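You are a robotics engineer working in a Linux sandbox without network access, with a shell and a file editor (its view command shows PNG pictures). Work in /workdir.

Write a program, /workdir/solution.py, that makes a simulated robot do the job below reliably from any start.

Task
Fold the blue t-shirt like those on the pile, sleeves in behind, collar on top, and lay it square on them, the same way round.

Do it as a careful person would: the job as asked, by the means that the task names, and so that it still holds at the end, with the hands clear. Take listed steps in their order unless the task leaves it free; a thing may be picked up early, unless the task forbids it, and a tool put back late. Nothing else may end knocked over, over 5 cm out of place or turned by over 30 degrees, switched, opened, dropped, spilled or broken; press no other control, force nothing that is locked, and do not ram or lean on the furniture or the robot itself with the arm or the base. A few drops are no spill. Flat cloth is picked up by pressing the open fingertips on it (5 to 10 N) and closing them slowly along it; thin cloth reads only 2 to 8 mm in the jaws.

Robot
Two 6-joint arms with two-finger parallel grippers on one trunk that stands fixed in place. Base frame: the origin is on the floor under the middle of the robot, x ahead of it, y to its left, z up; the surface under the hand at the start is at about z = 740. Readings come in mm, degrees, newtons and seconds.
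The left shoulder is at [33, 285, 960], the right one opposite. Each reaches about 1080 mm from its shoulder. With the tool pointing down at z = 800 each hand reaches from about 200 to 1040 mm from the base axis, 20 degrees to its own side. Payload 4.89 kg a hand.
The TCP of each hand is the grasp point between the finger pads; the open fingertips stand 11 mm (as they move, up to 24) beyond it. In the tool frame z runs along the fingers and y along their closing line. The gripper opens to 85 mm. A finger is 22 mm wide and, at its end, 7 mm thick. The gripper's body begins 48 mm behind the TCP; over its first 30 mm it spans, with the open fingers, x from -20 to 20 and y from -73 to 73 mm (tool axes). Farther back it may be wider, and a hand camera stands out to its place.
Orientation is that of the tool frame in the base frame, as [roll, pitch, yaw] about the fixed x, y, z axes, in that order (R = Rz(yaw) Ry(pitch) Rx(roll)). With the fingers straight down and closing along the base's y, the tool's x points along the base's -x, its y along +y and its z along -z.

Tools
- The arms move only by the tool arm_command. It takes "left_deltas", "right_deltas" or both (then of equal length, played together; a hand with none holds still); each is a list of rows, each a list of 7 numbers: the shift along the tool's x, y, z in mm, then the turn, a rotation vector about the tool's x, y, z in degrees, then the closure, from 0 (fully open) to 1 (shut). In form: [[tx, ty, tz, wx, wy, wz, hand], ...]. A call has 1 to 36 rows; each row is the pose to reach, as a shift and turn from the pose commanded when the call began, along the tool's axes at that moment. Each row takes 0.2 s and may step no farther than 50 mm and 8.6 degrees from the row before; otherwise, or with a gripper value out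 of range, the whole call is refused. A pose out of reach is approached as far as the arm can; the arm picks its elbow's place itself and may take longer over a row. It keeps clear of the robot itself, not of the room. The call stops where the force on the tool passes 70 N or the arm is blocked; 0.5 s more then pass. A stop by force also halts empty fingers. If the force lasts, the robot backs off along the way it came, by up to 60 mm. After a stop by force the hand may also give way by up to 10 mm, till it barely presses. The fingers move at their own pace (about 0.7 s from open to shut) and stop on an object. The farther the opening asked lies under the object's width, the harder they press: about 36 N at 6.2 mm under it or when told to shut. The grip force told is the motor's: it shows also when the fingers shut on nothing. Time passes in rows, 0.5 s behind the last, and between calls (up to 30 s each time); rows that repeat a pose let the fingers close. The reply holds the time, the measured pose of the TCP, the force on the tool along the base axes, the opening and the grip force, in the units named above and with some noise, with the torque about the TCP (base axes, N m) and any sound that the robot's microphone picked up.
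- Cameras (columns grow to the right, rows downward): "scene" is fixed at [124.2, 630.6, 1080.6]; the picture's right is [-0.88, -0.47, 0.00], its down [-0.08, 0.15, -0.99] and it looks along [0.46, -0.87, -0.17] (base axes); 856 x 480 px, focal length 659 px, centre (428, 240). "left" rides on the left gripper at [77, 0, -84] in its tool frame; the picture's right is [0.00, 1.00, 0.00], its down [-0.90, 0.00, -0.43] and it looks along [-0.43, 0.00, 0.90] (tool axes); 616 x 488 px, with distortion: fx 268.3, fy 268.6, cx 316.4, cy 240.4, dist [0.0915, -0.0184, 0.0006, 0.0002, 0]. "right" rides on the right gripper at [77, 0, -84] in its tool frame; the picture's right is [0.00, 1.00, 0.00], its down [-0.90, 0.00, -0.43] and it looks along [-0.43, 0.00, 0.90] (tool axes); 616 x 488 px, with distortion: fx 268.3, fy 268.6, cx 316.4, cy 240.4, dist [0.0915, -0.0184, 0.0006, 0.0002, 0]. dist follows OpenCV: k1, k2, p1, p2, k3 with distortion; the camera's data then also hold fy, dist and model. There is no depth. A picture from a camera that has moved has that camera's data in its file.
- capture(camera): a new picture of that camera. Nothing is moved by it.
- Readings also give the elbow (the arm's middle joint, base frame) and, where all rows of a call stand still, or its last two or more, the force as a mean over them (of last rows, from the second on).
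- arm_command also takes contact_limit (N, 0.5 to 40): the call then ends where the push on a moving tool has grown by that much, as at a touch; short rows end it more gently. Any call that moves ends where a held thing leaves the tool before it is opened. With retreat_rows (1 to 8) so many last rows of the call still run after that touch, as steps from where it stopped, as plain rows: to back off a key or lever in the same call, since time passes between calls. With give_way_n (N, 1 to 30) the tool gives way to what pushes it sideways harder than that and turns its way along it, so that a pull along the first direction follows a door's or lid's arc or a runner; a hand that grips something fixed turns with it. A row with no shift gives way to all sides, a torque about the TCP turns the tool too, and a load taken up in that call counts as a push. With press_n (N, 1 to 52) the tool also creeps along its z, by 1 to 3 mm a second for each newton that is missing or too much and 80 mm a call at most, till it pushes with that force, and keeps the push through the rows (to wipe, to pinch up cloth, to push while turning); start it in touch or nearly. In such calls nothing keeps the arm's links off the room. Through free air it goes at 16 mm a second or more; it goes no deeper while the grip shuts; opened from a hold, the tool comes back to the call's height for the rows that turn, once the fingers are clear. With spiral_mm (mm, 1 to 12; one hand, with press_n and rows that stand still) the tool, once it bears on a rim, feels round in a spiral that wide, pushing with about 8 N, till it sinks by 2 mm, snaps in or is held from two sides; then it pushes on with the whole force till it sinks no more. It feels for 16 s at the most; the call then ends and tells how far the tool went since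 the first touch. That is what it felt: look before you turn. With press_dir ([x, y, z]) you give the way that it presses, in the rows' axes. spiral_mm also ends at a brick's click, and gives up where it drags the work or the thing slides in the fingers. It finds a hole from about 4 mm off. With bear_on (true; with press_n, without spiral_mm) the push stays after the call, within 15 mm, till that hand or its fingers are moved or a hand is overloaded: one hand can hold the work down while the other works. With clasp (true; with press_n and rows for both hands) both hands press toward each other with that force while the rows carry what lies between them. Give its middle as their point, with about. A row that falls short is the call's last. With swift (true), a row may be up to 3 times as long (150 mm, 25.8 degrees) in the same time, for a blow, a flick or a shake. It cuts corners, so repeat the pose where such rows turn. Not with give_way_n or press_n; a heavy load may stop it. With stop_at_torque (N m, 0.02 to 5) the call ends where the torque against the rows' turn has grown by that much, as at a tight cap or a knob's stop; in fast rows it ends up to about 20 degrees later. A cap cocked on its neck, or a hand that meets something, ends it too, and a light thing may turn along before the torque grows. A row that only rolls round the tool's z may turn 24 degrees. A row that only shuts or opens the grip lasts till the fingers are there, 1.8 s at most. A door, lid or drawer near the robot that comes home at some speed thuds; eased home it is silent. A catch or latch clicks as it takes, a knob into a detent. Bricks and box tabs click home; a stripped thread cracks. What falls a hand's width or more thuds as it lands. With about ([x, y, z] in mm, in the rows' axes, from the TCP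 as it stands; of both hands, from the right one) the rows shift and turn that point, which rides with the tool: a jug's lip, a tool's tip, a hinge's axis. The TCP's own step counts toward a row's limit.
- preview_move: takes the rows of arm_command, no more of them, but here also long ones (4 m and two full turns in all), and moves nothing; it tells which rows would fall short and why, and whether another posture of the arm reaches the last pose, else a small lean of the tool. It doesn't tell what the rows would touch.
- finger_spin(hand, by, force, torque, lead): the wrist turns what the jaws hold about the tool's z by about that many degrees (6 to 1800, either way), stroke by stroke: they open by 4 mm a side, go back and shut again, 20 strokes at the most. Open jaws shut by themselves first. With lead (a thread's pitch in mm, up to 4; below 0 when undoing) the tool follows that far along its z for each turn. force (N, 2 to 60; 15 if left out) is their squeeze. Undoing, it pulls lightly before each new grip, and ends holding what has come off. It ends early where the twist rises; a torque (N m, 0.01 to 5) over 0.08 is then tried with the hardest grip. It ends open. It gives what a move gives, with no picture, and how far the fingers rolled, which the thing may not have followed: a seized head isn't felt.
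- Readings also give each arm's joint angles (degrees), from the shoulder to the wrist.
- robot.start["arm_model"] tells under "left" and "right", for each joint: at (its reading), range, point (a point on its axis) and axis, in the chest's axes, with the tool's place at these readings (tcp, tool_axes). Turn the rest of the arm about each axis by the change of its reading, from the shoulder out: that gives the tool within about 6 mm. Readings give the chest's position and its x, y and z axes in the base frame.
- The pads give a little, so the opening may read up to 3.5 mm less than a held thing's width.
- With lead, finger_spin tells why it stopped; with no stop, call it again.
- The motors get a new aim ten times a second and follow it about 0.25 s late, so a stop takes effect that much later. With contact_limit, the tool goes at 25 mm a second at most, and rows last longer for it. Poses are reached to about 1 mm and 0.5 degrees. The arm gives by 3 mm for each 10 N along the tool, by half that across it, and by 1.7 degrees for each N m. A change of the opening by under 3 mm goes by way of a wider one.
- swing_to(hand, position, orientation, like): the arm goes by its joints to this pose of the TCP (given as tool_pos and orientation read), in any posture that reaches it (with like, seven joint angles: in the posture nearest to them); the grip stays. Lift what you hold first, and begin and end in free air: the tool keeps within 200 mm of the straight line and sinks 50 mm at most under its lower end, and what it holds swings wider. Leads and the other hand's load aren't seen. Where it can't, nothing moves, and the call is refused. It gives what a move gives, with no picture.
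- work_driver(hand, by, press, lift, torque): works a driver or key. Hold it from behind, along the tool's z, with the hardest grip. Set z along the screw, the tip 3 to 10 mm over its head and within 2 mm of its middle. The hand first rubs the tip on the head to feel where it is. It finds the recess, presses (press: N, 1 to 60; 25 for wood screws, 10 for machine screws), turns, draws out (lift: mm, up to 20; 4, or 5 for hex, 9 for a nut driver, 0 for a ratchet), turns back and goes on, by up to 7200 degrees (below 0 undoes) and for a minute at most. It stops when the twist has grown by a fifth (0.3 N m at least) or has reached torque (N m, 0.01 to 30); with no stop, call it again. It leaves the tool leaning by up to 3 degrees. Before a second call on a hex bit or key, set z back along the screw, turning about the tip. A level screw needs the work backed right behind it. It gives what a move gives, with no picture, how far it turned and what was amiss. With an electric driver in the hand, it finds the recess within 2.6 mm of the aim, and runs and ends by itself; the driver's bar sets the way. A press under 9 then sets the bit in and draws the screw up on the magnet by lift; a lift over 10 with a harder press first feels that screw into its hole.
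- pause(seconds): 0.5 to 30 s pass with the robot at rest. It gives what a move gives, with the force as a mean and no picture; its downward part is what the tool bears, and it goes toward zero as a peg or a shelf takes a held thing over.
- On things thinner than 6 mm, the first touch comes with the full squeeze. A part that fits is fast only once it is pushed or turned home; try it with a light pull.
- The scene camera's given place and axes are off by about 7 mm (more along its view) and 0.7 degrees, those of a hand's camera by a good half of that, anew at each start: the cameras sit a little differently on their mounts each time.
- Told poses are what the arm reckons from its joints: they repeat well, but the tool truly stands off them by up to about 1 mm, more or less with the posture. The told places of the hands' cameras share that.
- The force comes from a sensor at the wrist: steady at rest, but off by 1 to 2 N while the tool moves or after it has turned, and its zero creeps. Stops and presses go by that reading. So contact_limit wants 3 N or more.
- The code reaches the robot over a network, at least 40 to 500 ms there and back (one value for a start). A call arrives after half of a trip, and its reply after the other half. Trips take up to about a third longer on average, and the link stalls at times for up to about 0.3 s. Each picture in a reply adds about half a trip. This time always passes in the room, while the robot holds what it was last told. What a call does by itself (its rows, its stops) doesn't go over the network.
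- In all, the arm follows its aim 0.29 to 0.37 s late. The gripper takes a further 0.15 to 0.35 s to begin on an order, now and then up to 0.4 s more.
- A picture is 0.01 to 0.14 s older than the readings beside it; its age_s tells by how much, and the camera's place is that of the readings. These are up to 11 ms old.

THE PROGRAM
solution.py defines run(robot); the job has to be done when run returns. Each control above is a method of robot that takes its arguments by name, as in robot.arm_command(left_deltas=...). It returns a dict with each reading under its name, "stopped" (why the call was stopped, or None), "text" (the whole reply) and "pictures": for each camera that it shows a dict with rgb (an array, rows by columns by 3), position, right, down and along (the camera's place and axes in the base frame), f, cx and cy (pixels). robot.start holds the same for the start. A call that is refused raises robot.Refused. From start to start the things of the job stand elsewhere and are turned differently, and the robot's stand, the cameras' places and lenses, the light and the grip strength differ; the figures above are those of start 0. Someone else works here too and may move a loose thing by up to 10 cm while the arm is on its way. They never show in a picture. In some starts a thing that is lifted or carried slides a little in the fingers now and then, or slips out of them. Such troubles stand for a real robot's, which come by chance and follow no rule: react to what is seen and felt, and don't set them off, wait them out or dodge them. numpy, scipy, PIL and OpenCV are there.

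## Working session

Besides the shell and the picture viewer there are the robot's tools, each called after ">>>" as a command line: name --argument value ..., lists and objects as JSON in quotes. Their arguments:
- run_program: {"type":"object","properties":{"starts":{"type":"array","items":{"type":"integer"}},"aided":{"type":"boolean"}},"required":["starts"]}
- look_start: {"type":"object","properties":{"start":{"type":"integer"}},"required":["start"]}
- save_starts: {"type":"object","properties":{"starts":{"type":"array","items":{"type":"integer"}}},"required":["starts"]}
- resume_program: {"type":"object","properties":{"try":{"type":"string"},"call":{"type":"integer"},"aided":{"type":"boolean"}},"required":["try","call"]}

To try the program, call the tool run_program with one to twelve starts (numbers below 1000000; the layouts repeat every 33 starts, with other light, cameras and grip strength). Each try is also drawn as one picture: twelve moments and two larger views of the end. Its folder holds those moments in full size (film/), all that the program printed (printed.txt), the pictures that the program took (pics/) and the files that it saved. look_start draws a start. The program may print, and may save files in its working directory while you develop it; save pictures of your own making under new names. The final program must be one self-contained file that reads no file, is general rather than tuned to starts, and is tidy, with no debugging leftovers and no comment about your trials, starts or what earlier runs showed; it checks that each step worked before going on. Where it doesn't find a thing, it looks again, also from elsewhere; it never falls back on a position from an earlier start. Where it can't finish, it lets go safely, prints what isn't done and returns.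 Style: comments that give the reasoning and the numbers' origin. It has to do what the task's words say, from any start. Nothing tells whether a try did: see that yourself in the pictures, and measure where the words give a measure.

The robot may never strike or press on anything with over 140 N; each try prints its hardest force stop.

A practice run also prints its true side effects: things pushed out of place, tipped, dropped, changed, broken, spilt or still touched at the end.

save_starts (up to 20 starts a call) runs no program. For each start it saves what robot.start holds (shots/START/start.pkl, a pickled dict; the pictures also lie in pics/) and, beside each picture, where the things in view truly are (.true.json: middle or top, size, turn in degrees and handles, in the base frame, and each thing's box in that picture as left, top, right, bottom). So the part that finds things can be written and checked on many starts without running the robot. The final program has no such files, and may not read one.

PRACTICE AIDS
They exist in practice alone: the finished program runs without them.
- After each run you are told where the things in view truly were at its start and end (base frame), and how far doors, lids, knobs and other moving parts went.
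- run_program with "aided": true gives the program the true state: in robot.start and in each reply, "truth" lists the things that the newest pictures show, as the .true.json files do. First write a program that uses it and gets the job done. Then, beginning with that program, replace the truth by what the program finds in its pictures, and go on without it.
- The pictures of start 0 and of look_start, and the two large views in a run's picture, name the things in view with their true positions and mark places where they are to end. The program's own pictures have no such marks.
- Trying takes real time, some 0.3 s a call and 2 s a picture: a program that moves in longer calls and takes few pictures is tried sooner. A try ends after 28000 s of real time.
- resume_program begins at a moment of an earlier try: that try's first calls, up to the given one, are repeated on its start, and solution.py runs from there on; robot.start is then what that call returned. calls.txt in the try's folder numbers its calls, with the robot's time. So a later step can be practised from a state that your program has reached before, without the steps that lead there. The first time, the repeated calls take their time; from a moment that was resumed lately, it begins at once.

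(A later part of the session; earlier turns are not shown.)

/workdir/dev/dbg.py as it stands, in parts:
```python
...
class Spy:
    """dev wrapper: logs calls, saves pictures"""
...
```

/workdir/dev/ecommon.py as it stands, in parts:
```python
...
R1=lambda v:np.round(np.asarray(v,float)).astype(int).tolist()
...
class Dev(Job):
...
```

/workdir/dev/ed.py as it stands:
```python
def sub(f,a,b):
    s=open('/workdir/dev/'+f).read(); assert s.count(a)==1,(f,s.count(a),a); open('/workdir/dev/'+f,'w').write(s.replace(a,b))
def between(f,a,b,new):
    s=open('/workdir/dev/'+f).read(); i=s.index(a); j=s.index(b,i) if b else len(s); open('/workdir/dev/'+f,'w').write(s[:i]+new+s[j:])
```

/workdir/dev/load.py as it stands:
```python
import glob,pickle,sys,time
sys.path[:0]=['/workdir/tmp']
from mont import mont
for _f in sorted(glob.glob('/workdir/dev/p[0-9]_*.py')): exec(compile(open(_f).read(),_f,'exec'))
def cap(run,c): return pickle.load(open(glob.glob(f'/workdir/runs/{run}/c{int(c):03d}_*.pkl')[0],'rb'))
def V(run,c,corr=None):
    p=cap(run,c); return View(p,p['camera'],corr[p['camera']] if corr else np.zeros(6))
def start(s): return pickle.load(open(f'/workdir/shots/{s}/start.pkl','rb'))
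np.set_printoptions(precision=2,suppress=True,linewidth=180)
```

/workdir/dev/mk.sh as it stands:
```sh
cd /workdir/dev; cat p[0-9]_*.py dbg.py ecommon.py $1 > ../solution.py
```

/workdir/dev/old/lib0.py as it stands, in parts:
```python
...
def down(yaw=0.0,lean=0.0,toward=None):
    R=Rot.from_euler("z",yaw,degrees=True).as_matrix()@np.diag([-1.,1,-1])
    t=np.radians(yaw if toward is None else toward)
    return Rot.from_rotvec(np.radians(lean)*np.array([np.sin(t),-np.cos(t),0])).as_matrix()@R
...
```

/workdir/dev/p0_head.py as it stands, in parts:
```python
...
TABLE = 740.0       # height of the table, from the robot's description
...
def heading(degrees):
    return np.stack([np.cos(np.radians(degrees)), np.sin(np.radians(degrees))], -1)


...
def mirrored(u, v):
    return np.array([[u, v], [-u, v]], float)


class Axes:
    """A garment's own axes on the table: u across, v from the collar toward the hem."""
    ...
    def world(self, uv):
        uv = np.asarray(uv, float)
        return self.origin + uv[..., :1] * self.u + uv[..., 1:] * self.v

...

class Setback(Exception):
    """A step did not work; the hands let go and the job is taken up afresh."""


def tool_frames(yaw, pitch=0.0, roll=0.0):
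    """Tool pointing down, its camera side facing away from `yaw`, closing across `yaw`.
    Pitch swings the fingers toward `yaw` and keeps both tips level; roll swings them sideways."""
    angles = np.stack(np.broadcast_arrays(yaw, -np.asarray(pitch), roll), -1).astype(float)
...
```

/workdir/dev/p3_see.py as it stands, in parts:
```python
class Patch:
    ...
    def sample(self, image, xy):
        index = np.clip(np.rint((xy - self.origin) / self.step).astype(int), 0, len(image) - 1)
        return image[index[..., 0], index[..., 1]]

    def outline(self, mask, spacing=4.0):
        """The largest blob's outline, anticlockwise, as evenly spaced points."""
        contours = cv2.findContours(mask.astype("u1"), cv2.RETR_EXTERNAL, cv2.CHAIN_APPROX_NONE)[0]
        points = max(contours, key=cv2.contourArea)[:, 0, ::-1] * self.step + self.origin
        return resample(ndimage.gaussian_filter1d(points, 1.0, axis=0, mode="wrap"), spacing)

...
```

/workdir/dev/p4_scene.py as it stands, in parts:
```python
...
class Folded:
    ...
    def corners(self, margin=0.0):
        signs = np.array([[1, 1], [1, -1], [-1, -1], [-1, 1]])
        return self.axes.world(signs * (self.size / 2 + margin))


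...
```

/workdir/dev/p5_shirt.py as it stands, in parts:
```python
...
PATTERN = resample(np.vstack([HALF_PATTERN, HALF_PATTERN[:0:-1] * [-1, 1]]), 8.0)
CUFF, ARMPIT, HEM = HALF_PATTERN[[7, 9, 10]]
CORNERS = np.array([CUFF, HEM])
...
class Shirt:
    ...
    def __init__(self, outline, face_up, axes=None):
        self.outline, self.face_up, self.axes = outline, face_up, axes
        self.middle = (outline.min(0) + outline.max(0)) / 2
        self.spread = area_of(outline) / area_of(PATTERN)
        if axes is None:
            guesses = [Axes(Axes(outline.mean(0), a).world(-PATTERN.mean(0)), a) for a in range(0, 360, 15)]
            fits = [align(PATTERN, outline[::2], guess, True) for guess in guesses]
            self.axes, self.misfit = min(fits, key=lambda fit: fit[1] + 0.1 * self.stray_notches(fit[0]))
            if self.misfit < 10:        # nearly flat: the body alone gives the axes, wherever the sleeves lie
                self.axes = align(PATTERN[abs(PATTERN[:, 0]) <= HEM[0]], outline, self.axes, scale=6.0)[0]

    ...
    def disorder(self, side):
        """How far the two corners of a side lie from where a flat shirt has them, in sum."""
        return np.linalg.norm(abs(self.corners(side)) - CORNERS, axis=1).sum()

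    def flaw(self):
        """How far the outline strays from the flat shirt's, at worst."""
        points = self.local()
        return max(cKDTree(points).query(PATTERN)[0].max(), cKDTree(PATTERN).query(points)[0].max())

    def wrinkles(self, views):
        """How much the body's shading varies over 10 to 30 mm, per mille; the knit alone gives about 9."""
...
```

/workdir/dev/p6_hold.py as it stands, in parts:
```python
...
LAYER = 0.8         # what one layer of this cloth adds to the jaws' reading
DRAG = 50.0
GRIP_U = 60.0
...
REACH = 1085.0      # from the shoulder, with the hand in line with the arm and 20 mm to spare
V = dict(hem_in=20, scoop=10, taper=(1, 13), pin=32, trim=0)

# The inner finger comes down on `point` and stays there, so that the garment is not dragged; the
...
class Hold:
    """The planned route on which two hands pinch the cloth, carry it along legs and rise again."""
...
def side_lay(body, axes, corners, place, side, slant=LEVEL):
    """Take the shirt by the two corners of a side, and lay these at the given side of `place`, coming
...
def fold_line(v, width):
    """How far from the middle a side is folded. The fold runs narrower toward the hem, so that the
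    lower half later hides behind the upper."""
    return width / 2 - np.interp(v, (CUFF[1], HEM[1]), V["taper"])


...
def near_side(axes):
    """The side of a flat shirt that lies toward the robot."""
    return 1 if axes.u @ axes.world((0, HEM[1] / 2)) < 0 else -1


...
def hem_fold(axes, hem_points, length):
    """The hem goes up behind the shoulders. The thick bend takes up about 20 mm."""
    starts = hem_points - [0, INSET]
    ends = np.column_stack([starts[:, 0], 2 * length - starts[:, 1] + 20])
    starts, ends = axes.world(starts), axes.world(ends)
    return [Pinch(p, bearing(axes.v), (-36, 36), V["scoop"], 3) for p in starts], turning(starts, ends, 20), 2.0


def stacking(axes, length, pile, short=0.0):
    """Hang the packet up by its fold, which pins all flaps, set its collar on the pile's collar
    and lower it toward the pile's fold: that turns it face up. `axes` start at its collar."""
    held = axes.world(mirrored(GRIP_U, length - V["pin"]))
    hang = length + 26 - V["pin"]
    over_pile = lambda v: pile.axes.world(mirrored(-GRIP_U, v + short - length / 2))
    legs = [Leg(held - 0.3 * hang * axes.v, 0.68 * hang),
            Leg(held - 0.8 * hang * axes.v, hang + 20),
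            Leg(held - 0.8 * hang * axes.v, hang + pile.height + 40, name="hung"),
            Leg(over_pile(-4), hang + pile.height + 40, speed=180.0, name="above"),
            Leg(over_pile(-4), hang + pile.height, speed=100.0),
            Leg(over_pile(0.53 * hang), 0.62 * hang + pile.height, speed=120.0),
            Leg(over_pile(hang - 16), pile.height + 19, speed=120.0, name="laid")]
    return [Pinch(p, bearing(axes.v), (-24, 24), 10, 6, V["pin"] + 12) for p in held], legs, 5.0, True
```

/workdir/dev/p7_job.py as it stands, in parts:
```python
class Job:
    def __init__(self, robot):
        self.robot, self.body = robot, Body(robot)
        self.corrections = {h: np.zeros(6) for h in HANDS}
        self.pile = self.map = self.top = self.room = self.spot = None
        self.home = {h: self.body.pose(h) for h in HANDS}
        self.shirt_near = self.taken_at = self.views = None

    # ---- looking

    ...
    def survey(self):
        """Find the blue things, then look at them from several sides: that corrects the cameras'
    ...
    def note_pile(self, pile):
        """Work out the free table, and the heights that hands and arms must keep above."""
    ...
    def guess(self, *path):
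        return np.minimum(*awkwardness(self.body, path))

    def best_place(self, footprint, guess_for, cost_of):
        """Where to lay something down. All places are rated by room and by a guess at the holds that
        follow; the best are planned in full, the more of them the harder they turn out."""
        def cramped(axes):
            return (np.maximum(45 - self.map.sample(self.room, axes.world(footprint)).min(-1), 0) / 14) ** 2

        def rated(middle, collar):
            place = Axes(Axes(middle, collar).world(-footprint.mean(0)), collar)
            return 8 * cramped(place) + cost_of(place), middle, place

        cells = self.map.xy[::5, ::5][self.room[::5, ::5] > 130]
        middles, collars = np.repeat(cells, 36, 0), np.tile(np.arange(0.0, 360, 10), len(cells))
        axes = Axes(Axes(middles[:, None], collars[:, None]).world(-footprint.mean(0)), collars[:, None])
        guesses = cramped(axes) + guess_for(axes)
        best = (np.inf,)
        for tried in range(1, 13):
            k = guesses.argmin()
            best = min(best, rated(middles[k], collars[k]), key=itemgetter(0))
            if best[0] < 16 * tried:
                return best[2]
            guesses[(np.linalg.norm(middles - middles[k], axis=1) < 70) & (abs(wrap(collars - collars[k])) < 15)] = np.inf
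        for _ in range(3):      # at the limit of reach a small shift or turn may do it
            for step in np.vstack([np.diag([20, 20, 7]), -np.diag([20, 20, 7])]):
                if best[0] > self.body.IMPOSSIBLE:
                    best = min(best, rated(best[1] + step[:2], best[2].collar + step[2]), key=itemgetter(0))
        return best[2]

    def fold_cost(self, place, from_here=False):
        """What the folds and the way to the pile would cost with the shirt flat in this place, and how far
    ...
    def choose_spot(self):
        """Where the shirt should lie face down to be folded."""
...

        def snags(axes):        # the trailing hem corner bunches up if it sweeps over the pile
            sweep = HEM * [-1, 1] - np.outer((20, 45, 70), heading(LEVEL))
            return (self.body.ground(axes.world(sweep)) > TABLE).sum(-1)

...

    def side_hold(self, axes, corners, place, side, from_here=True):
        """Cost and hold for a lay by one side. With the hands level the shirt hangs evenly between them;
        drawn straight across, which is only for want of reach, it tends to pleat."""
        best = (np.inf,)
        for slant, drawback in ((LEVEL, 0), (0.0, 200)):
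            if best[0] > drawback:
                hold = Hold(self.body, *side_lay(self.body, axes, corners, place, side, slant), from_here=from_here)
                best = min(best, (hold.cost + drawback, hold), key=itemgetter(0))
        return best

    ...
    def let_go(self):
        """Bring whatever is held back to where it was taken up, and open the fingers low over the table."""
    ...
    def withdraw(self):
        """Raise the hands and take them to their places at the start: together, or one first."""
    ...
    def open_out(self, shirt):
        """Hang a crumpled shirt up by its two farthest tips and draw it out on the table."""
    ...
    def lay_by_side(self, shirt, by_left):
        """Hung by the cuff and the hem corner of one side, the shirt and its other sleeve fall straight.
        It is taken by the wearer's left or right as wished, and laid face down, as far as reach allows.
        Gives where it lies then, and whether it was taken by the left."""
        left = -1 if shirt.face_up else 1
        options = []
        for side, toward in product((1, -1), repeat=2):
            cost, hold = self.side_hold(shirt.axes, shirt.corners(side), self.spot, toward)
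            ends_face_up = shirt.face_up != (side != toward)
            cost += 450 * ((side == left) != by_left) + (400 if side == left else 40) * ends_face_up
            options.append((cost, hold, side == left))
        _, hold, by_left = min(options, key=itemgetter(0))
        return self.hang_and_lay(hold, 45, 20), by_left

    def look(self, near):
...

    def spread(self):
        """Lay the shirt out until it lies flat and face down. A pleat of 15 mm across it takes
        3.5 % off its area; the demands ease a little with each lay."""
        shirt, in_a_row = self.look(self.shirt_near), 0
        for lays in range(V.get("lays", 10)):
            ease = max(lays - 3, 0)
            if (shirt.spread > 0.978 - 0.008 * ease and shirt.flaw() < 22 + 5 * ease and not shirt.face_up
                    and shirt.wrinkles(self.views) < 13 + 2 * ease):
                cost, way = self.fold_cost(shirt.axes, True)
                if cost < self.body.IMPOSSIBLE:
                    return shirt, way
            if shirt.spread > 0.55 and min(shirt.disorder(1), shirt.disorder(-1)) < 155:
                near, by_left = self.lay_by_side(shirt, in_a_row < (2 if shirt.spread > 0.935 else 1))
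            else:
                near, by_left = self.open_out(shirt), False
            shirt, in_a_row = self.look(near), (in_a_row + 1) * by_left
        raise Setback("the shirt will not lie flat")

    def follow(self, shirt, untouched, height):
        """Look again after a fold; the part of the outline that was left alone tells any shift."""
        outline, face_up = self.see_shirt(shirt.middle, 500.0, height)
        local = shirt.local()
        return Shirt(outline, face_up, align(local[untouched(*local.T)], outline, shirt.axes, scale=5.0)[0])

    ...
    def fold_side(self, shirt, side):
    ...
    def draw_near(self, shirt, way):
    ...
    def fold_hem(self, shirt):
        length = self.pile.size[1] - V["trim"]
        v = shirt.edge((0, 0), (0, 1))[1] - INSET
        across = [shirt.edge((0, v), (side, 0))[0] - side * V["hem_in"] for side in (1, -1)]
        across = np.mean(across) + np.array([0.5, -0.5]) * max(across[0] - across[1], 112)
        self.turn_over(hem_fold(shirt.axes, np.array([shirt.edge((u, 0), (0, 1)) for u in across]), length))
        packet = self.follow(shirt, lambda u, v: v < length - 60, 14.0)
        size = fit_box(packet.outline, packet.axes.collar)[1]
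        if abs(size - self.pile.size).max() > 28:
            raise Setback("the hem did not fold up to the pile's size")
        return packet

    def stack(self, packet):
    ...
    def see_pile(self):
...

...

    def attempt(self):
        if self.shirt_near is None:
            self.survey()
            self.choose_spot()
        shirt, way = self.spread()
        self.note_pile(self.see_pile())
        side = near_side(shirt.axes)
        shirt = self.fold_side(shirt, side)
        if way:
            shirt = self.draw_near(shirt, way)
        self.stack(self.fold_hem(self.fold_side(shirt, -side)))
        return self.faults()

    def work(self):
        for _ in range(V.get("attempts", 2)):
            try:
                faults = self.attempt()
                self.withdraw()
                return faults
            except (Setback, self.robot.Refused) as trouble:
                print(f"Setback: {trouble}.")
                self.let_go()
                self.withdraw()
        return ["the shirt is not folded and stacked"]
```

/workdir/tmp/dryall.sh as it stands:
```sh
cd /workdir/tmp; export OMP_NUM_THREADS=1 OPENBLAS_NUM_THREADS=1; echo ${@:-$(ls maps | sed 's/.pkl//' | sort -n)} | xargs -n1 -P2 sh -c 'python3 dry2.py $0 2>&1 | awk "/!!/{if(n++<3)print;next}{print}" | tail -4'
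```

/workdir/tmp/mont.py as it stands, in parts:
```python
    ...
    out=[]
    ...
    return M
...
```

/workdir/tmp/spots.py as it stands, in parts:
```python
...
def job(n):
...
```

View /workdir/tmp/a.png

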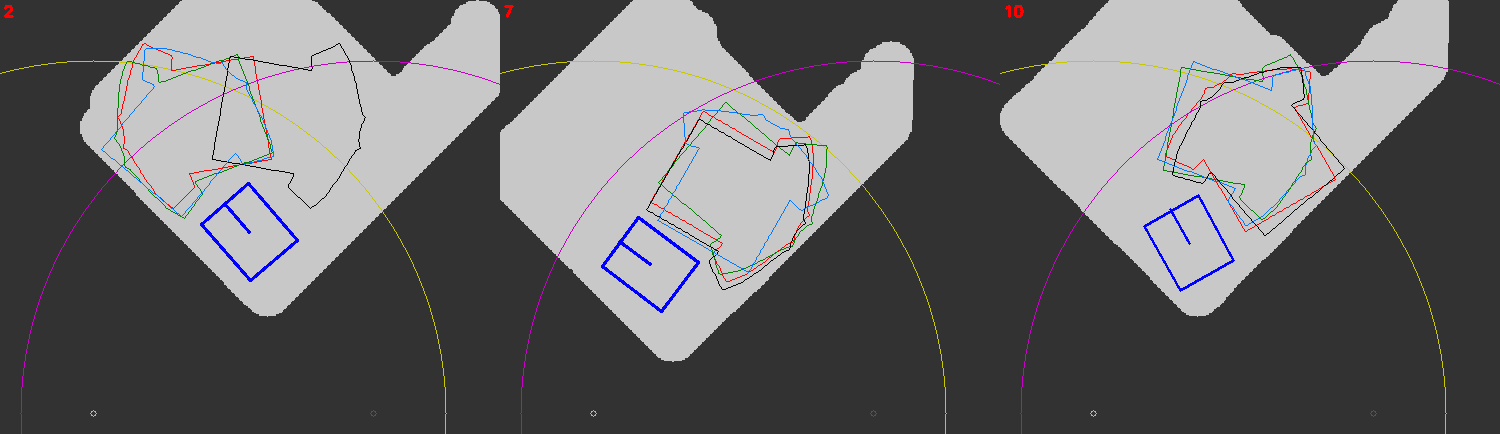

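```bash
cd /workdir/runs; for d in 02[4-9]_* 03*; do n=${d##*start}; l=$((n%33)); case $l in 2|7|10|22|29|15|31) echo "L$l $d $(grep -m1 '#spot' $d/log.txt | cut -c6-28) $(grep '#shirt' $d/log.txt | grep -v 'misfit 0.0' | sed -E 's/.*spread ([0-9.]+).*flaw ([0-9]+) (.).*/\1\/\2\3/' | tr '\n' ' ') $(grep -c '#final' $d/log.txt)";; esac; done | sort -V; for d in 02[5-9]_* 031*; do n=${d##*start}; echo -n "$((n%33)) "; done | tr ' ' '\n' | sort -n | uniq -c | awk '{printf "%s:%s ",$2,$1}'
```

```text
L2 027_start233  [823, 336] 100.0 cpu 6 0.226/303F 0.884/67F 0.786/65F 0.863/65F 0.940/41F 1.013/36T 0.863/72F 0.995/48F  0
L2 029_start299  [1055, 15] 330.0 cpu 1 0.226/303F 0.788/93F 0.825/76F  0
L2 031_start365  [1014, -2] 327.0 cpu 1 0.224/304F 0.804/88F 0.953/39F 0.911/42F 0.911/47F 0.945/44T 0.847/83T 0.813/98T  0
L7 025_start172  [623, -198] 240.0 cpu  0.23/2303 0.84/604 0.97/241  0
L7 026_start205  [659, -268] 240.0 cpu  0.225/300F 0.819/76F 0.730/75F 0.586/219F 0.755/113F 0.994/19F  1
L7 029_start304  [622, -203] 240.0 cpu  0.228/301F 0.820/87F 0.724/87F 0.865/41F 0.903/31F 0.920/50F 0.943/38F 0.938/36F 0.948/33F  0
L7 030_start337  [626, -199] 240.0 cpu  0.228/300F 0.821/79F 0.859/70F 0.950/26T 0.960/29F 0.901/64T 0.887/48F 0.883/70F 0.940/56F  0
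L7 031_start370  [671, -274] 250.0 cpu  0.228/301F 0.730/108F 0.790/90F 0.984/24T 0.925/41F 0.998/23T 0.944/27F 0.880/69F  0
L10 027_start241  [827, -241] 260.0 cpu  0.228/301F 0.809/76F 0.947/24F 0.926/51T 1.012/13F  0
L10 029_start307  [832, -243] 260.0 cpu  0.226/301F 0.860/68F 0.921/28F 0.916/53T 0.960/36F 0.893/58F 0.873/42T 0.977/21F 0.959/29F  0
L10 031_start373  [765, -257] 260.0 cpu  0.231/297F 0.873/41F 0.883/89F  0
L15 027_start246  [837, 286] 80.0 cpu 48 0.225/302F 0.836/75F 0.891/74F 0.987/16T 0.937/44F 0.957/35T 0.955/32F 0.967/37T  0
L15 029_start312  [799, -176] 260.0 cpu  0.221/303F 0.830/60F 0.980/21F  1
L15 031_start378  [819, -187] 260.0 cpu  0.230/298F 0.820/81F 1.010/17F 1.011/21F  0
L22 027_start253  [651, 485] 110.0 cpu 3 0.227/298F 0.792/78F 0.986/16T 0.938/51F 0.978/17T 0.899/57F 0.963/34T 0.913/48F  0
L22 028_start286  [644, 443] 110.0 cpu 3 0.224/299F 0.782/55F 0.871/41F 0.908/29F 0.668/156F 0.990/14F  1
L22 029_start319  [779, 450] 90.0 cpu 25 0.225/299F 0.796/73F  0
L22 031_start385  [709, 500] 94.0 cpu 20 0.227/298F 0.793/74F 0.723/77F 0.805/75F 0.871/46F 1.008/12F  1
L29 027_start260  [710, 476] 110.0 cpu 1 0.225/303F 0.808/59F  0
L31 027_start262  [890, -331] 280.0 cpu  0.232/296F 0.786/103F 0.761/73T 0.958/51T 0.985/16F 0.932/47T 0.985/23F 0.866/54T  0
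L31 029_start328  [871, -322] 267.0 cpu  0.225/300F 0.801/86F 0.745/85F 0.897/44T 0.917/40F 0.931/41T 0.924/46F 0.921/47T 0.966/27F  0
L31 031_start394  [832, -325] 260.0 cpu  0.230/296F 0.860/85F 1.013/15F  1
0:3 1:3 2:3 3:1 4:2 5:3 6:1 7:4 8:1 9:3 10:3 11:3 12:1 13:3 14:2 15:3 16:1 17:2 18:3 19:2 20:1 21:3 22:4 23:1 24:2 25:1 26:1 27:1 28:2 29:1 30:1 31:3 32:4 
```

```bash
cd /workdir/tmp; rm -f a.png; python3 seq.py a.png 270 6 2,3,4,5,6,7 031_start370 030_start337 030_start343; cat holdpic.py | head -30
```

```text
"""holdpic.py px cols half run_startN:k ...: k-th hold's jaws on the look before it (base axes)"""
exec(open('/workdir/dev/load.py').read())
px,cols,half=map(int,sys.argv[1:4]); ims=[];L=[]
for a in sys.argv[4:]:
    r,k=a.split(':'); d=f'/workdir/runs/{r}/'; corr=pickle.load(open(d+'corr.pk','rb')); f=sorted(glob.glob(d+'h*.pk'))[int(k)]; n=int(f[-6:-3]); h=pickle.load(open(f,'rb'))
    g=[x for x in sorted(glob.glob(d+'s[0-9]*.pk')) if int(x[-6:-3])<=n][-1]; s=pickle.load(open(g,'rb')); P=np.array(h['pts'][0][1]); p=Patch(P[:,:2].mean(0),half,2*half/px)
    im=V(r,int(g[-6:-3])-1,corr).from_above(p,6)[0].copy(); q=lambda xy:tuple(np.rint((xy-p.origin)/p.step).astype(int)[::-1])
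    for o in s['outline']: cv2.circle(im,q(o),0,(255,255,0))
    for pose,hd in zip(P,HANDS):
        w=h['shifts'][hd][:2]; t=11*unit([-w[1],w[0]])
        for e in(1,-1): cv2.line(im,q(pose[:2]+e*w-t),q(pose[:2]+e*w+t),(255,0,0),2)
    ims.append(im[:px,:px][::-1,::-1,::-1].copy()); L.append(a[9:])
cv2.imwrite('a.png',mont(ims,cols,1,L))
```

View /workdir/tmp/a.png

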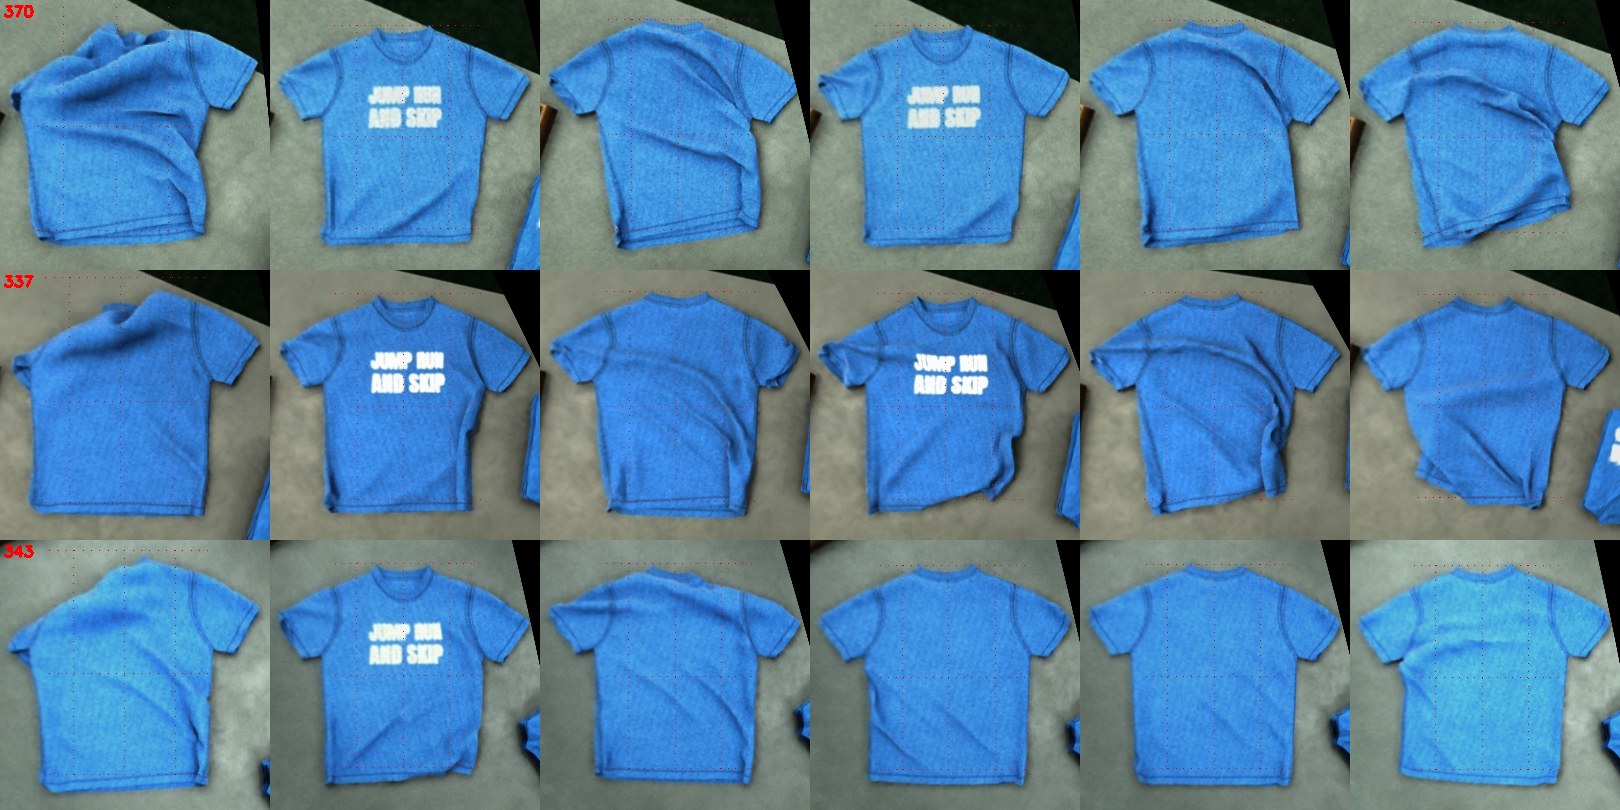

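```bash
cd /workdir/dev; cat e22.py e23.py | cut -c1-250; cd ../tmp; cat > sp2.py <<'E'
from spots import *
n=int(sys.argv[1]); s=job(n)
for x,y,c in eval(sys.argv[2]):
    p=Axes((x,y),c); t=time.time()
    print(n,(x,y,c),'room',s.map.sample(s.room,p.world(PATTERN)).min().round(),'fold',R1(s.fold_cost(p)),'lays',[R1([Hold(s.body,*side_lay(s.body,p,CORNERS*[sd,1],p,tw,16),from_here=False).cost])[0] for sd,tw in((1,1),(-1,-1),(-1,1),(1,-1))],'pile gap',[R1(min(-cv2.pointPolygonTest(s.pile.corners().astype('f4'),tuple(map(float,q)),True) for q in p.world((HEM*[-1,1]-np.outer(range(0,131,10),heading(16)))*[tw,1]))) for tw in(1,-1)],'%.0fs'%(time.time()-t))
E
export OMP_NUM_THREADS=1; (python3 sp2.py 7 "[(690,-245,240),(760,-290,250),(936,-124,330),(1000,-60,340),(632,187,130),(760,250,110),(800,250,100)]"; python3 sp2.py 2 "[(903,340,100),(842,342,110),(903,-388,260),(1083,-1,320),(1057,-161,30)]") & python3 sp2.py 10 "[(1059,46,30),(870,-241,260),(1026,65,40),(821,-231,250),(751,-263,240),(931,382,90),(1123,-125,340),(969,307,80)]"; wait
```

```text
def run(robot):
    r=Spy(robot); n=layout(r); rng=np.random.default_rng(n+1); hard=n in(2,7,10,15,22,29,31)
    V.update(lays=8,attempts=1,out=(16,26)[n%2]); LOG("#V",V["out"])
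    Dev.vary=lambda s:V.update(wider=int(rng.choice([8,16,24])),drag=50 if hard else int(rng.choice([50,85])))
    Dev(r).work()
class Lays(Dev):
    def attempt(s):
        rng=np.random.default_rng(layout(s.robot)+1); s.survey(); V.update(skew=8); s.choose_spot(); sh=s.look(s.shirt_near); left=False
        order=[0,8,16]*3; k=layout(s.robot)
        for i in range(8):
            if sh.spread>.55 and min(sh.disorder(1),sh.disorder(-1))<155:
                V.update(wider=int(rng.choice([-8,2])),skew=(8,16)[k%2] if i<2 else int(rng.choice([0,8,8,16,16])))
                near,left=s.lay_by_side(sh,not left)
            else: near,left=s.open_out(sh),False
            sh=s.look(near)
def run(robot): V.update(attempts=1); Lays(Spy(robot)).work()
7 (690, -245, 240) room -23.0 fold [1903, 160] lays [20, 13285, 8, 17401] pile gap [24, 458] 5s
7 (760, -290, 250) room -65.0 fold [107, 160] lays [36, 16791, 16, 22005] pile gap [49, 463] 5s
7 (936, -124, 330) room 16.0 fold [81, 0] lays [1093, 2201, 17, 3247] pile gap [154, 27] 7s
7 (1000, -60, 340) room 17.0 fold [80, 0] lays [6088, 5327, 2813, 7639] pile gap [168, 28] 5s
7 (632, 187, 130) room 23.0 fold [7263, 0] lays [1131, 1781, 7454, 6] pile gap [499, 433] 7s
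7 (760, 250, 110) room -28.0 fold [118, 160] lays [14677, 2813, 20839, 12] pile gap [557, 345] 5s
7 (800, 250, 100) room -40.0 fold [117, 160] lays [12143, 2971, 16421, 14] pile gap [565, 305] 5s
10 (1059, 46, 30) room 17.0 fold [202, 0] lays [24838, 8935, 39753, 11205] pile gap [385, -54] 2s
10 (870, -241, 260) room 17.0 fold [194, 80] lays [3636, 19783, 2238, 27088] pile gap [-2, 389] 9s
10 (1026, 65, 40) room 20.0 fold [220, 100] lays [19053, 2443, 43557, 1360] pile gap [425, -13] 6s
10 (821, -231, 250) room 23.0 fold [2568, 80] lays [2281, 22993, 57, 31037] pile gap [44, 403] 7s
10 (751, -263, 240) room 28.0 fold [9036, 0] lays [3841, 23575, 2447, 32201] pile gap [48, 396] 6s
10 (931, 382, 90) room 34.0 fold [5325, 60] lays [32621, 9766, 48175, 3317] pile gap [406, 75] 7s
10 (1123, -125, 340) room 14.0 fold [18978, 0] lays [19823, 26327, 10013, 45372] pile gap [178, 80] 4s
10 (969, 307, 80) room 32.0 fold [7379, 60] lays [24561, 12647, 44139, 5929] pile gap [420, 79] 10s
2 (903, 340, 100) room 14.0 fold [1348, 80] lays [33729, 12441, 49014, 6189] pile gap [383, 5] 8s
2 (842, 342, 110) room 17.0 fold [6789, 40] lays [35761, 10055, 50592, 4271] pile gap [389, 38] 8s
2 (903, -388, 260) room 33.0 fold [3783, 60] lays [13835, 38709, 6736, 55960] pile gap [19, 386] 6s
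2 (1083, -1, 320) room 20.0 fold [9214, 80] lays [22363, 34831, 14945, 69917] pile gap [-25, 374] 4s
2 (1057, -161, 30) room 20.0 fold [4680, 80] lays [47329, 13219, 75525, 8488] pile gap [370, -43] 4s
```

```bash
cd /workdir/dev; python3 - <<'E'
exec(open('/workdir/dev/ed.py').read())
s=open('p0_head.py').read()
open('p0_head.py','w').write('''"""Fold the loose t-shirt like those on the pile and lay it on them.

1. Survey the table with the hand cameras: the pile, the loose shirt and the free room.
2. Hang the shirt up and draw it out on the table, until it is seen to lie flat and face down.
3. Fold both sides in with their sleeves, to the pile's width, and the hem up, to its length.
4. Hang the packet up by its fold and lower it onto the pile, which turns it face up.

Each step is checked by the jaws' width or in pictures; after a setback the shirt is laid out anew.
Lengths are in mm, angles in degrees, forces in newtons.
"""
'''+s)
for f,t in(('p1_arm.py','The arms'),('p3_see.py','Seeing'),('p6_hold.py','Ways to handle the cloth'),('p7_job.py','The job')):
    s=open(f).read(); open(f,'w').write('# '+'-'*24+' '+t+'\n\n'+s)
between('p6_hold.py','DRAG = 50.0','REACH =','''DRAG = 50.0         # laid cloth is pulled this much farther, which smooths it
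GRIP_U = 60.0       # two hands side by side, leaning apart, can pinch this far off the middle
PIN = 32.0          # a pinch this deep in the packet's fold holds its flaps too
LEVEL = 16.0        # the line from cuff to hem corner runs at this angle to the shirt's length
SCOOP = 10.0        # tilt of the jaws at an edge 8 mm thick
''')
sub('p6_hold.py','V = dict(hem_in=20, scoop=10, taper=(1, 13), pin=32, trim=0)\n','')
sub('p6_hold.py','V["taper"]','(1, 13)'); sub('p6_hold.py','V["scoop"]','SCOOP')
s=open('p6_hold.py').read().replace('V["pin"]','PIN').replace('(-24, 24), 10, 6,','(-24, 24), SCOOP, 6,'); open('p6_hold.py','w').write(s)
sub('p7_job.py',' - V["trim"]',''); sub('p7_job.py','V["hem_in"]','20')
between('p7_job.py','        def snags(axes):','    def side_hold','''        def drawback(axes, side):
            """The trailing hem corner bunches up if it sweeps over the pile. Where the shirt can only be laid
            toward its right, the first lay ends face up, which costs one more."""
            sweep = (HEM * [-1, 1] - np.outer((20, 50, 80, 110), heading(LEVEL))) * [side, 1]
            return (self.body.ground(axes.world(sweep)) > TABLE).sum(-1) + (side < 0)

        def guess_for(axes):
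            lays = [self.guess((axes.world((CORNERS + [DRAG + 20, -100]) * [-side, 1]), 420)) + 3 * drawback(axes, side)
                    for side in (1, -1)]
            folds = [self.guess((axes.world((CORNERS - [(50, 20), (20, 5)]) * [side, 1]), 0)) for side in (1, -1)]
            hem = [(axes.world(mirrored(GRIP_U, v)), 0) for v in (HEM[1] + 30, 80)]
            to_pile = [(axes.world(mirrored(GRIP_U, length)), 0), (self.pile.axes.world(mirrored(-GRIP_U, length)), 0)]
            return np.minimum(*lays) + sum(folds) + self.guess(*hem) + self.guess(*to_pile)

        def cost_of(place):
            lay = np.inf
            for side in (1, -1):
                if lay > 30 * drawback(place, side):
                    lay = min(lay, 30 * drawback(place, side) + self.side_hold(place, CORNERS * [-side, 1], place, side, False)[0])
            # A laid shirt lies up to 4 degrees askew; the folds must be possible either way.
            askew = [centred(PATTERN, place.world(PATTERN.mean(0)), place.collar + turn) for turn in (-4, 4)]
            return lay + np.mean([self.fold_cost(axes)[0] for axes in askew])

        self.spot = self.best_place(PATTERN[::3], guess_for, cost_of)

''')
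sub('p0_head.py','class Setback','''def centred(shape, middle, collar):
    """The axes that put the middle of a shape on this point."""
    return Axes(Axes(middle, collar).world(-shape.mean(0)), collar)


class Setback''')
sub('p7_job.py','place = Axes(Axes(middle, collar).world(-footprint.mean(0)), collar)','place = centred(footprint, middle, collar)')
sub('p7_job.py','axes = Axes(Axes(middles[:, None], collars[:, None]).world(-footprint.mean(0)), collars[:, None])','axes = centred(footprint, middles[:, None], collars[:, None])')
sub('p5_shirt.py','[Axes(Axes(outline.mean(0), a).world(-PATTERN.mean(0)), a) for a in range(0, 360, 15)]','[centred(PATTERN, outline.mean(0), collar) for collar in range(0, 360, 15)]')
sub('p7_job.py','(400 if side == left else 40)','(400 if side == left else 120)')
between('p7_job.py','        shirt, in_a_row = self.look','    def follow','''        shirt, by_left = self.look(self.shirt_near), False
        for lays in range(LAYS + 1):
            ease = max(lays - 3, 0)
            if (shirt.spread > 0.978 - 0.008 * ease and shirt.flaw() < 22 + 5 * ease and not shirt.face_up
                    and shirt.wrinkles(self.views) < 13 + 2 * ease):
                cost, way = self.fold_cost(shirt.axes, True)
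                if cost < self.body.IMPOSSIBLE:
                    return shirt, way
            if lays == LAYS:
                raise Impasse("the shirt will not lie flat within reach")
            if shirt.spread > 0.55 and min(shirt.disorder(1), shirt.disorder(-1)) < 155:
                near, by_left = self.lay_by_side(shirt, not by_left)
            else:
                near, by_left = self.open_out(shirt), False
            shirt = self.look(near)

''')
sub('p0_head.py','''taken up afresh."""
''','''taken up afresh."""


class Impasse(Setback):
    """A setback that another attempt would not get past."""
''')
sub('p7_job.py','class Job:\n','''LAYS = 10           # two to four lays spread a shirt; far more mean that there is no room for it
ATTEMPTS = 4


class Job:
''')
between('p7_job.py','    def attempt(self):',None,'''    def attempt(self):
        if self.shirt_near is None:
            self.survey()
            self.choose_spot()
        shirt, way = self.spread()
        side = near_side(shirt.axes)
        shirt = self.fold_side(shirt, side)
        if way:
            shirt = self.draw_near(shirt, way)
        shirt = self.fold_side(shirt, -side)
        self.note_pile(self.see_pile())     # it may have been moved meanwhile
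        self.stack(self.fold_hem(shirt))
        return self.faults()

    def work(self):
        """Gives what is not done in the end."""
        for self.setbacks in range(ATTEMPTS):
            try:
                faults = self.attempt()
                self.withdraw()
                return faults
            except (Setback, self.robot.Refused) as trouble:
                print(f"Setback: {trouble}.")
                self.let_go()
                self.withdraw()
                if isinstance(trouble, Impasse):
                    break
        return ["the shirt is not folded and stacked"]


def run(robot):
    faults = Job(robot).work()
    print("Not done: " + "; ".join(faults) + "." if faults else "The shirt lies folded on the pile.")
''')
sub('p7_job.py','''        self.shirt_near = self.taken_at = self.views = None
''','''        self.shirt_near = self.taken_at = self.views = None
        self.setbacks = 0
''')
E
cat > e25.py <<'E'
def run(robot):
    global LAYS,ATTEMPTS
    LAYS,ATTEMPTS=7,1; Dev(Spy(robot)).work()
E
sed -i 's/cat p\[0-9\]_\*.py dbg.py/(cat p[0-9]_*.py; echo; echo) | cat - dbg.py/' mk.sh; cat mk.sh; sh mk.sh e25.py; cd ../tmp; cat fin2.py; (SEED=1 timeout 570 sh dryall.sh 7 10 0 1 3 4 5 6 8 9 11 12 13 14)
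```

```text
cd /workdir/dev; (cat p[0-9]_*.py; echo; echo) | cat - dbg.py ecommon.py $1 > ../solution.py
"""fin2.py run: truth box of the final shirt in the true pile axes"""
exec(open('/workdir/dev/load.py').read())
import re,json
for d in sorted(glob.glob(f'/workdir/runs/{sys.argv[1]}')):
    r=d.split('/')[-1]; L=open(d+'/log.txt').read()
    if '#final' not in L: continue
    n=int(sorted(glob.glob(d+'/c*t.pkl'))[-1].split('/')[-1][1:4]); T=cap(r,n)['truth']; t=[t for t in T if t['name']=='blue t-shirt'][0]
    p=max([t for f in glob.glob(f'/workdir/shots/{int(r[9:])%33}/pics/*.true.json') for t in json.load(open(f))['things'] if t['name'].startswith('folded')],key=lambda t:t['centre'][2]); A=Axes(p['centre'][:2],p['yaw']+90)
    I=lambda x:str(np.rint(x).astype(int).tolist()).replace(' ','')
    g=re.findall(r'g (\S+)',L[:L.rindex('#above')].split('\n')[-2])
    print(r[9:],'mid',I(A.local(t['centre'][:2])),'cor',I(A.local(np.array(t['corners'])[:,:2])),'neck',I(A.local(t['neck'][:2])),'hem',I(np.c_[A.local(np.array(t['own_corners'])[:2,:2]),np.array(t['own_corners'])[:2,2]]),int(t['top_z']),*g,re.search(r'#final (.*) full',L)[1].replace(', ',','),re.search(r'print (.*\])',L)[1].replace(', ',','))
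7 51s [986, -77] 350.0 cpu 44.1 4.5 29.3 4.0 13.1 8.4 48.4 t=143.8
0 13s [687, -271] 280.0 cpu 5.6 1.6 3.0 1.2 1.3 7.2 17.5 t=144.0
1 17s [544, 99] 100.0 cpu 4.1 0.8 4.5 1.2 1.1 13.6 6.2 t=140.8
3 14s [391, -51] 180.0 cpu 6.4 1.9 5.5 4.4 4.5 4.5 6.4 t=146.4
4 11s [699, -384] 280.0 cpu 5.8 3.9 3.0 1.1 1.1 19.9 24.3 t=147.8
5 24s [566, -499] 260.0 cpu 11.6 9.1 3.1 1.4 3.0 20.1 21.2 t=150.0
10 154s [802, -309] 260.0 cpu 122.3 12.3 36.3 15.3 11.2 9.6 10.4 2.7 25.0 40.0 12.2 t=269.4
6 22s [650, -488] 280.0 cpu 12.7 5.4 6.5 1.1 1.2 24.8 36.8 t=141.8
8 14s [667, -348] 270.0 cpu 7.5 3.5 1.3 1.2 1.1 29.1 22.5 t=149.2
9 22s [719, -352] 260.0 cpu 14.9 4.6 5.9 1.3 7.8 19.6 17.7 t=151.0
11 18s [536, 143] 100.0 cpu 5.4 1.4 4.4 1.3 1.1 27.5 8.0 t=147.6
12 12s [530, 102] 100.0 cpu 4.2 1.1 4.4 1.3 1.1 43.7 5.9 t=147.8
13 14s [653, -341] 250.0 cpu 5.6 3.6 4.7 1.1 14.6 12.3 7.8 t=150.8
14 28s [592, -427] 240.0 cpu 18.6 6.8 14.5 1.2 d80 0.6 8.5 3.9 6.9 t=162.4
```

```bash
cd /workdir/tmp; python3 fin2.py '031*'; python3 fin2.py '026*'; python3 - <<'E'
exec(open('/workdir/dev/load.py').read())
d='/workdir/runs/031_start372'; n=int(sorted(glob.glob(d+'/c*t.pkl'))[-1].split('/')[-1][1:4])
for t in cap('031_start372',n)['truth']:
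    if 'shirt' in t['name'] or 'pile' in t['name']: print(t)
E
ls ../runs/031_start372 | grep -v '\.pk'
```

```text
364 mid [-2,20] cor [[-92,113],[-102,-95],[91,-94],[95,106]] neck [-7,-109] hem [[79,-49,806],[-78,-34,813]] 844 6.1 5.1 [0,8] ang -1.5 [192,224] h 97 1890 [-5,23]
368 mid [-2,20] cor [[-93,116],[-100,-97],[93,-93],[87,115]] neck [-4,-110] hem [[62,-44,804],[-64,-37,812]] 841 6.4 7.6 [0,6] ang 0.4 [198,225] h 97 1868 [1,28]
372 mid [-4,15] cor [[-91,111],[-97,-101],[85,-97],[80,110]] neck [-20,-110] hem [[70,-53,806],[-49,-57,805]] 839 6.8 6.8 [0,5] ang -0.2 [187,225] h 94 1063 [22,25]
381 mid [1,23] cor [[92,115],[-91,108],[-91,-93],[89,-92]] neck [4,-110] hem [[25,-49,807],[-36,-38,811]] 841 7.2 7.6 [0,7] ang -0.1 [189,229] h 91 1910 [6,30]
385 mid [-4,11] cor [[-100,99],[-108,-95],[91,-98],[82,110]] neck [-8,-110] hem [[45,-44,812],[-57,-79,807]] 840 7.2 6.8 [-1,4] ang 0.8 [200,226] h 88 1954 [-2,25]
387 mid [-2,22] cor [[72,112],[-81,112],[-87,-102],[85,-90]] neck [1,-111] hem [[38,-32,808],[-28,-47,804]] 846 6.7 6.4 [-1,6] ang 1.6 [169,224] h 100 1296 [11,20]
394 mid [7,22] cor [[81,119],[-84,104],[-64,-115],[107,-83]] neck [13,-108] hem [[41,-45,810],[-23,-35,808]] 844 7.5 7.2 [9,12] ang 3.4 [175,222] h 100 1909 [-3,31]
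198 mid [-3,19] cor [[93,105],[-100,112],[-95,-104],[96,-92]] neck [-6,-114] hem [[67,-53,804],[-67,-36,810]] 840 6.5 6.0 [-4,4] ang 1.9 [201,233] h 88 2015 [-5,25]
199 mid [-6,20] cor [[-85,103],[-108,-85],[96,-87],[93,117]] neck [-16,-109] hem [[30,-30,810],[-81,-42,804]] 839 6.7 3.7 [-12,11] ang -0.9 [214,229] h 94 2089 [-3,29]
201 mid [-3,18] cor [[-86,111],[-104,-99],[77,-108],[85,111]] neck [-6,-114] hem [[40,-37,805],[-21,-35,810]] 842 6.6 8.0 [-1,5] ang -0.5 [190,237] h 91 2073 [-4,27]
202 mid [-1,22] cor [[-92,115],[-107,-99],[87,-105],[82,114]] neck [-9,-113] hem [[56,-36,804],[-89,0,812]] 841 4.8 7.2 [-2,5] ang -1.6 [203,233] h 91 2048 [-9,27]
204 mid [-1,16] cor [[86,118],[-98,102],[-108,-94],[89,-110]] neck [-8,-119] hem [[82,-32,810],[-82,-38,809]] 839 6.7 6.4 [-4,6] ang -1.2 [203,236] h 94 2157 [-7,19]
205 mid [2,15] cor [[90,116],[-88,104],[-87,-110],[89,-104]] neck [-1,-115] hem [[57,-38,814],[-47,-62,804]] 839 7.3 7.3 [3,4] ang 0.8 [190,225] h 94 2002 [-3,26]
206 mid [-6,10] cor [[-88,109],[-105,-107],[81,-115],[84,105]] neck [-16,-118] hem [[24,-60,809],[-47,-55,812]] 834 6.9 6.0 [-3,2] ang -2.5 [193,222] h 88 1975 [-1,19]
207 mid [2,12] cor [[-90,109],[-83,-98],[104,-87],[84,108]] neck [-4,-98] hem [[70,-81,807],[-40,-57,813]] 842 4.0 6.8 [5,6] ang 0.2 [192,208] h 94 1808 [-3,33]
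212 mid [2,18] cor [[-88,108],[-100,-107],[91,-96],[95,108]] neck [-5,-117] hem [[69,-44,807],[-43,-35,814]] 842 7.2 6.8 [5,3] ang 2.3 [196,235] h 94 1616 [2,35]
216 mid [2,18] cor [[97,106],[-96,109],[-90,-98],[95,-92]] neck [-2,-108] hem [[83,-65,806],[-47,-58,817]] 839 7.6 7.3 [1,6] ang 2.1 [199,221] h 91 1822 [-3,31]
226 mid [-4,18] cor [[-92,110],[-102,-87],[91,-99],[83,110]] neck [-8,-108] hem [[39,-63,807],[-31,-36,815]] 840 7.1 6.5 [-2,2] ang -1.9 [191,230] h 94 1777 [-4,29]
{'name': 'blue t-shirt', 'centre': [653.0, 246.0, 817.0], 'corners': [[549.0, 168.0, 819.0], [760.0, 144.0, 804.0], [772.0, 325.0, 807.0], [565.0, 338.0, 822.0]], 'top_z': 839.0, 'own_corners': [[727.0, 314.0, 806.0], [720.0, 195.0, 805.0], [698.0, 237.0, 813.0], [707.0, 207.0, 826.0]], 'lies_open': 0.29, 'neck': [776.0, 219.0, 804.0]}
{'name': 'folded blue t-shirt', 'centre': [668.0, 249.0, 792.0], 'size': [189.0, 229.0, 21.0], 'yaw': -95.0, 'tilt': 0, 'foot_top_z': [782.0, 802.0]}
{'name': 'folded blue t-shirt', 'centre': [671.0, 239.0, 771.0], 'size': [189.0, 229.0, 21.0], 'yaw': -94.0, 'tilt': 0, 'foot_top_z': [758.0, 783.0]}
{'name': 'folded blue t-shirt', 'centre': [677.0, 242.0, 750.0], 'size': [189.0, 229.0, 21.0], 'yaw': -97.0, 'tilt': 0, 'foot_top_z': [738.0, 762.0]}
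calls.txt
film
film.png
log.txt
pics
printed.txt
solution.py
```

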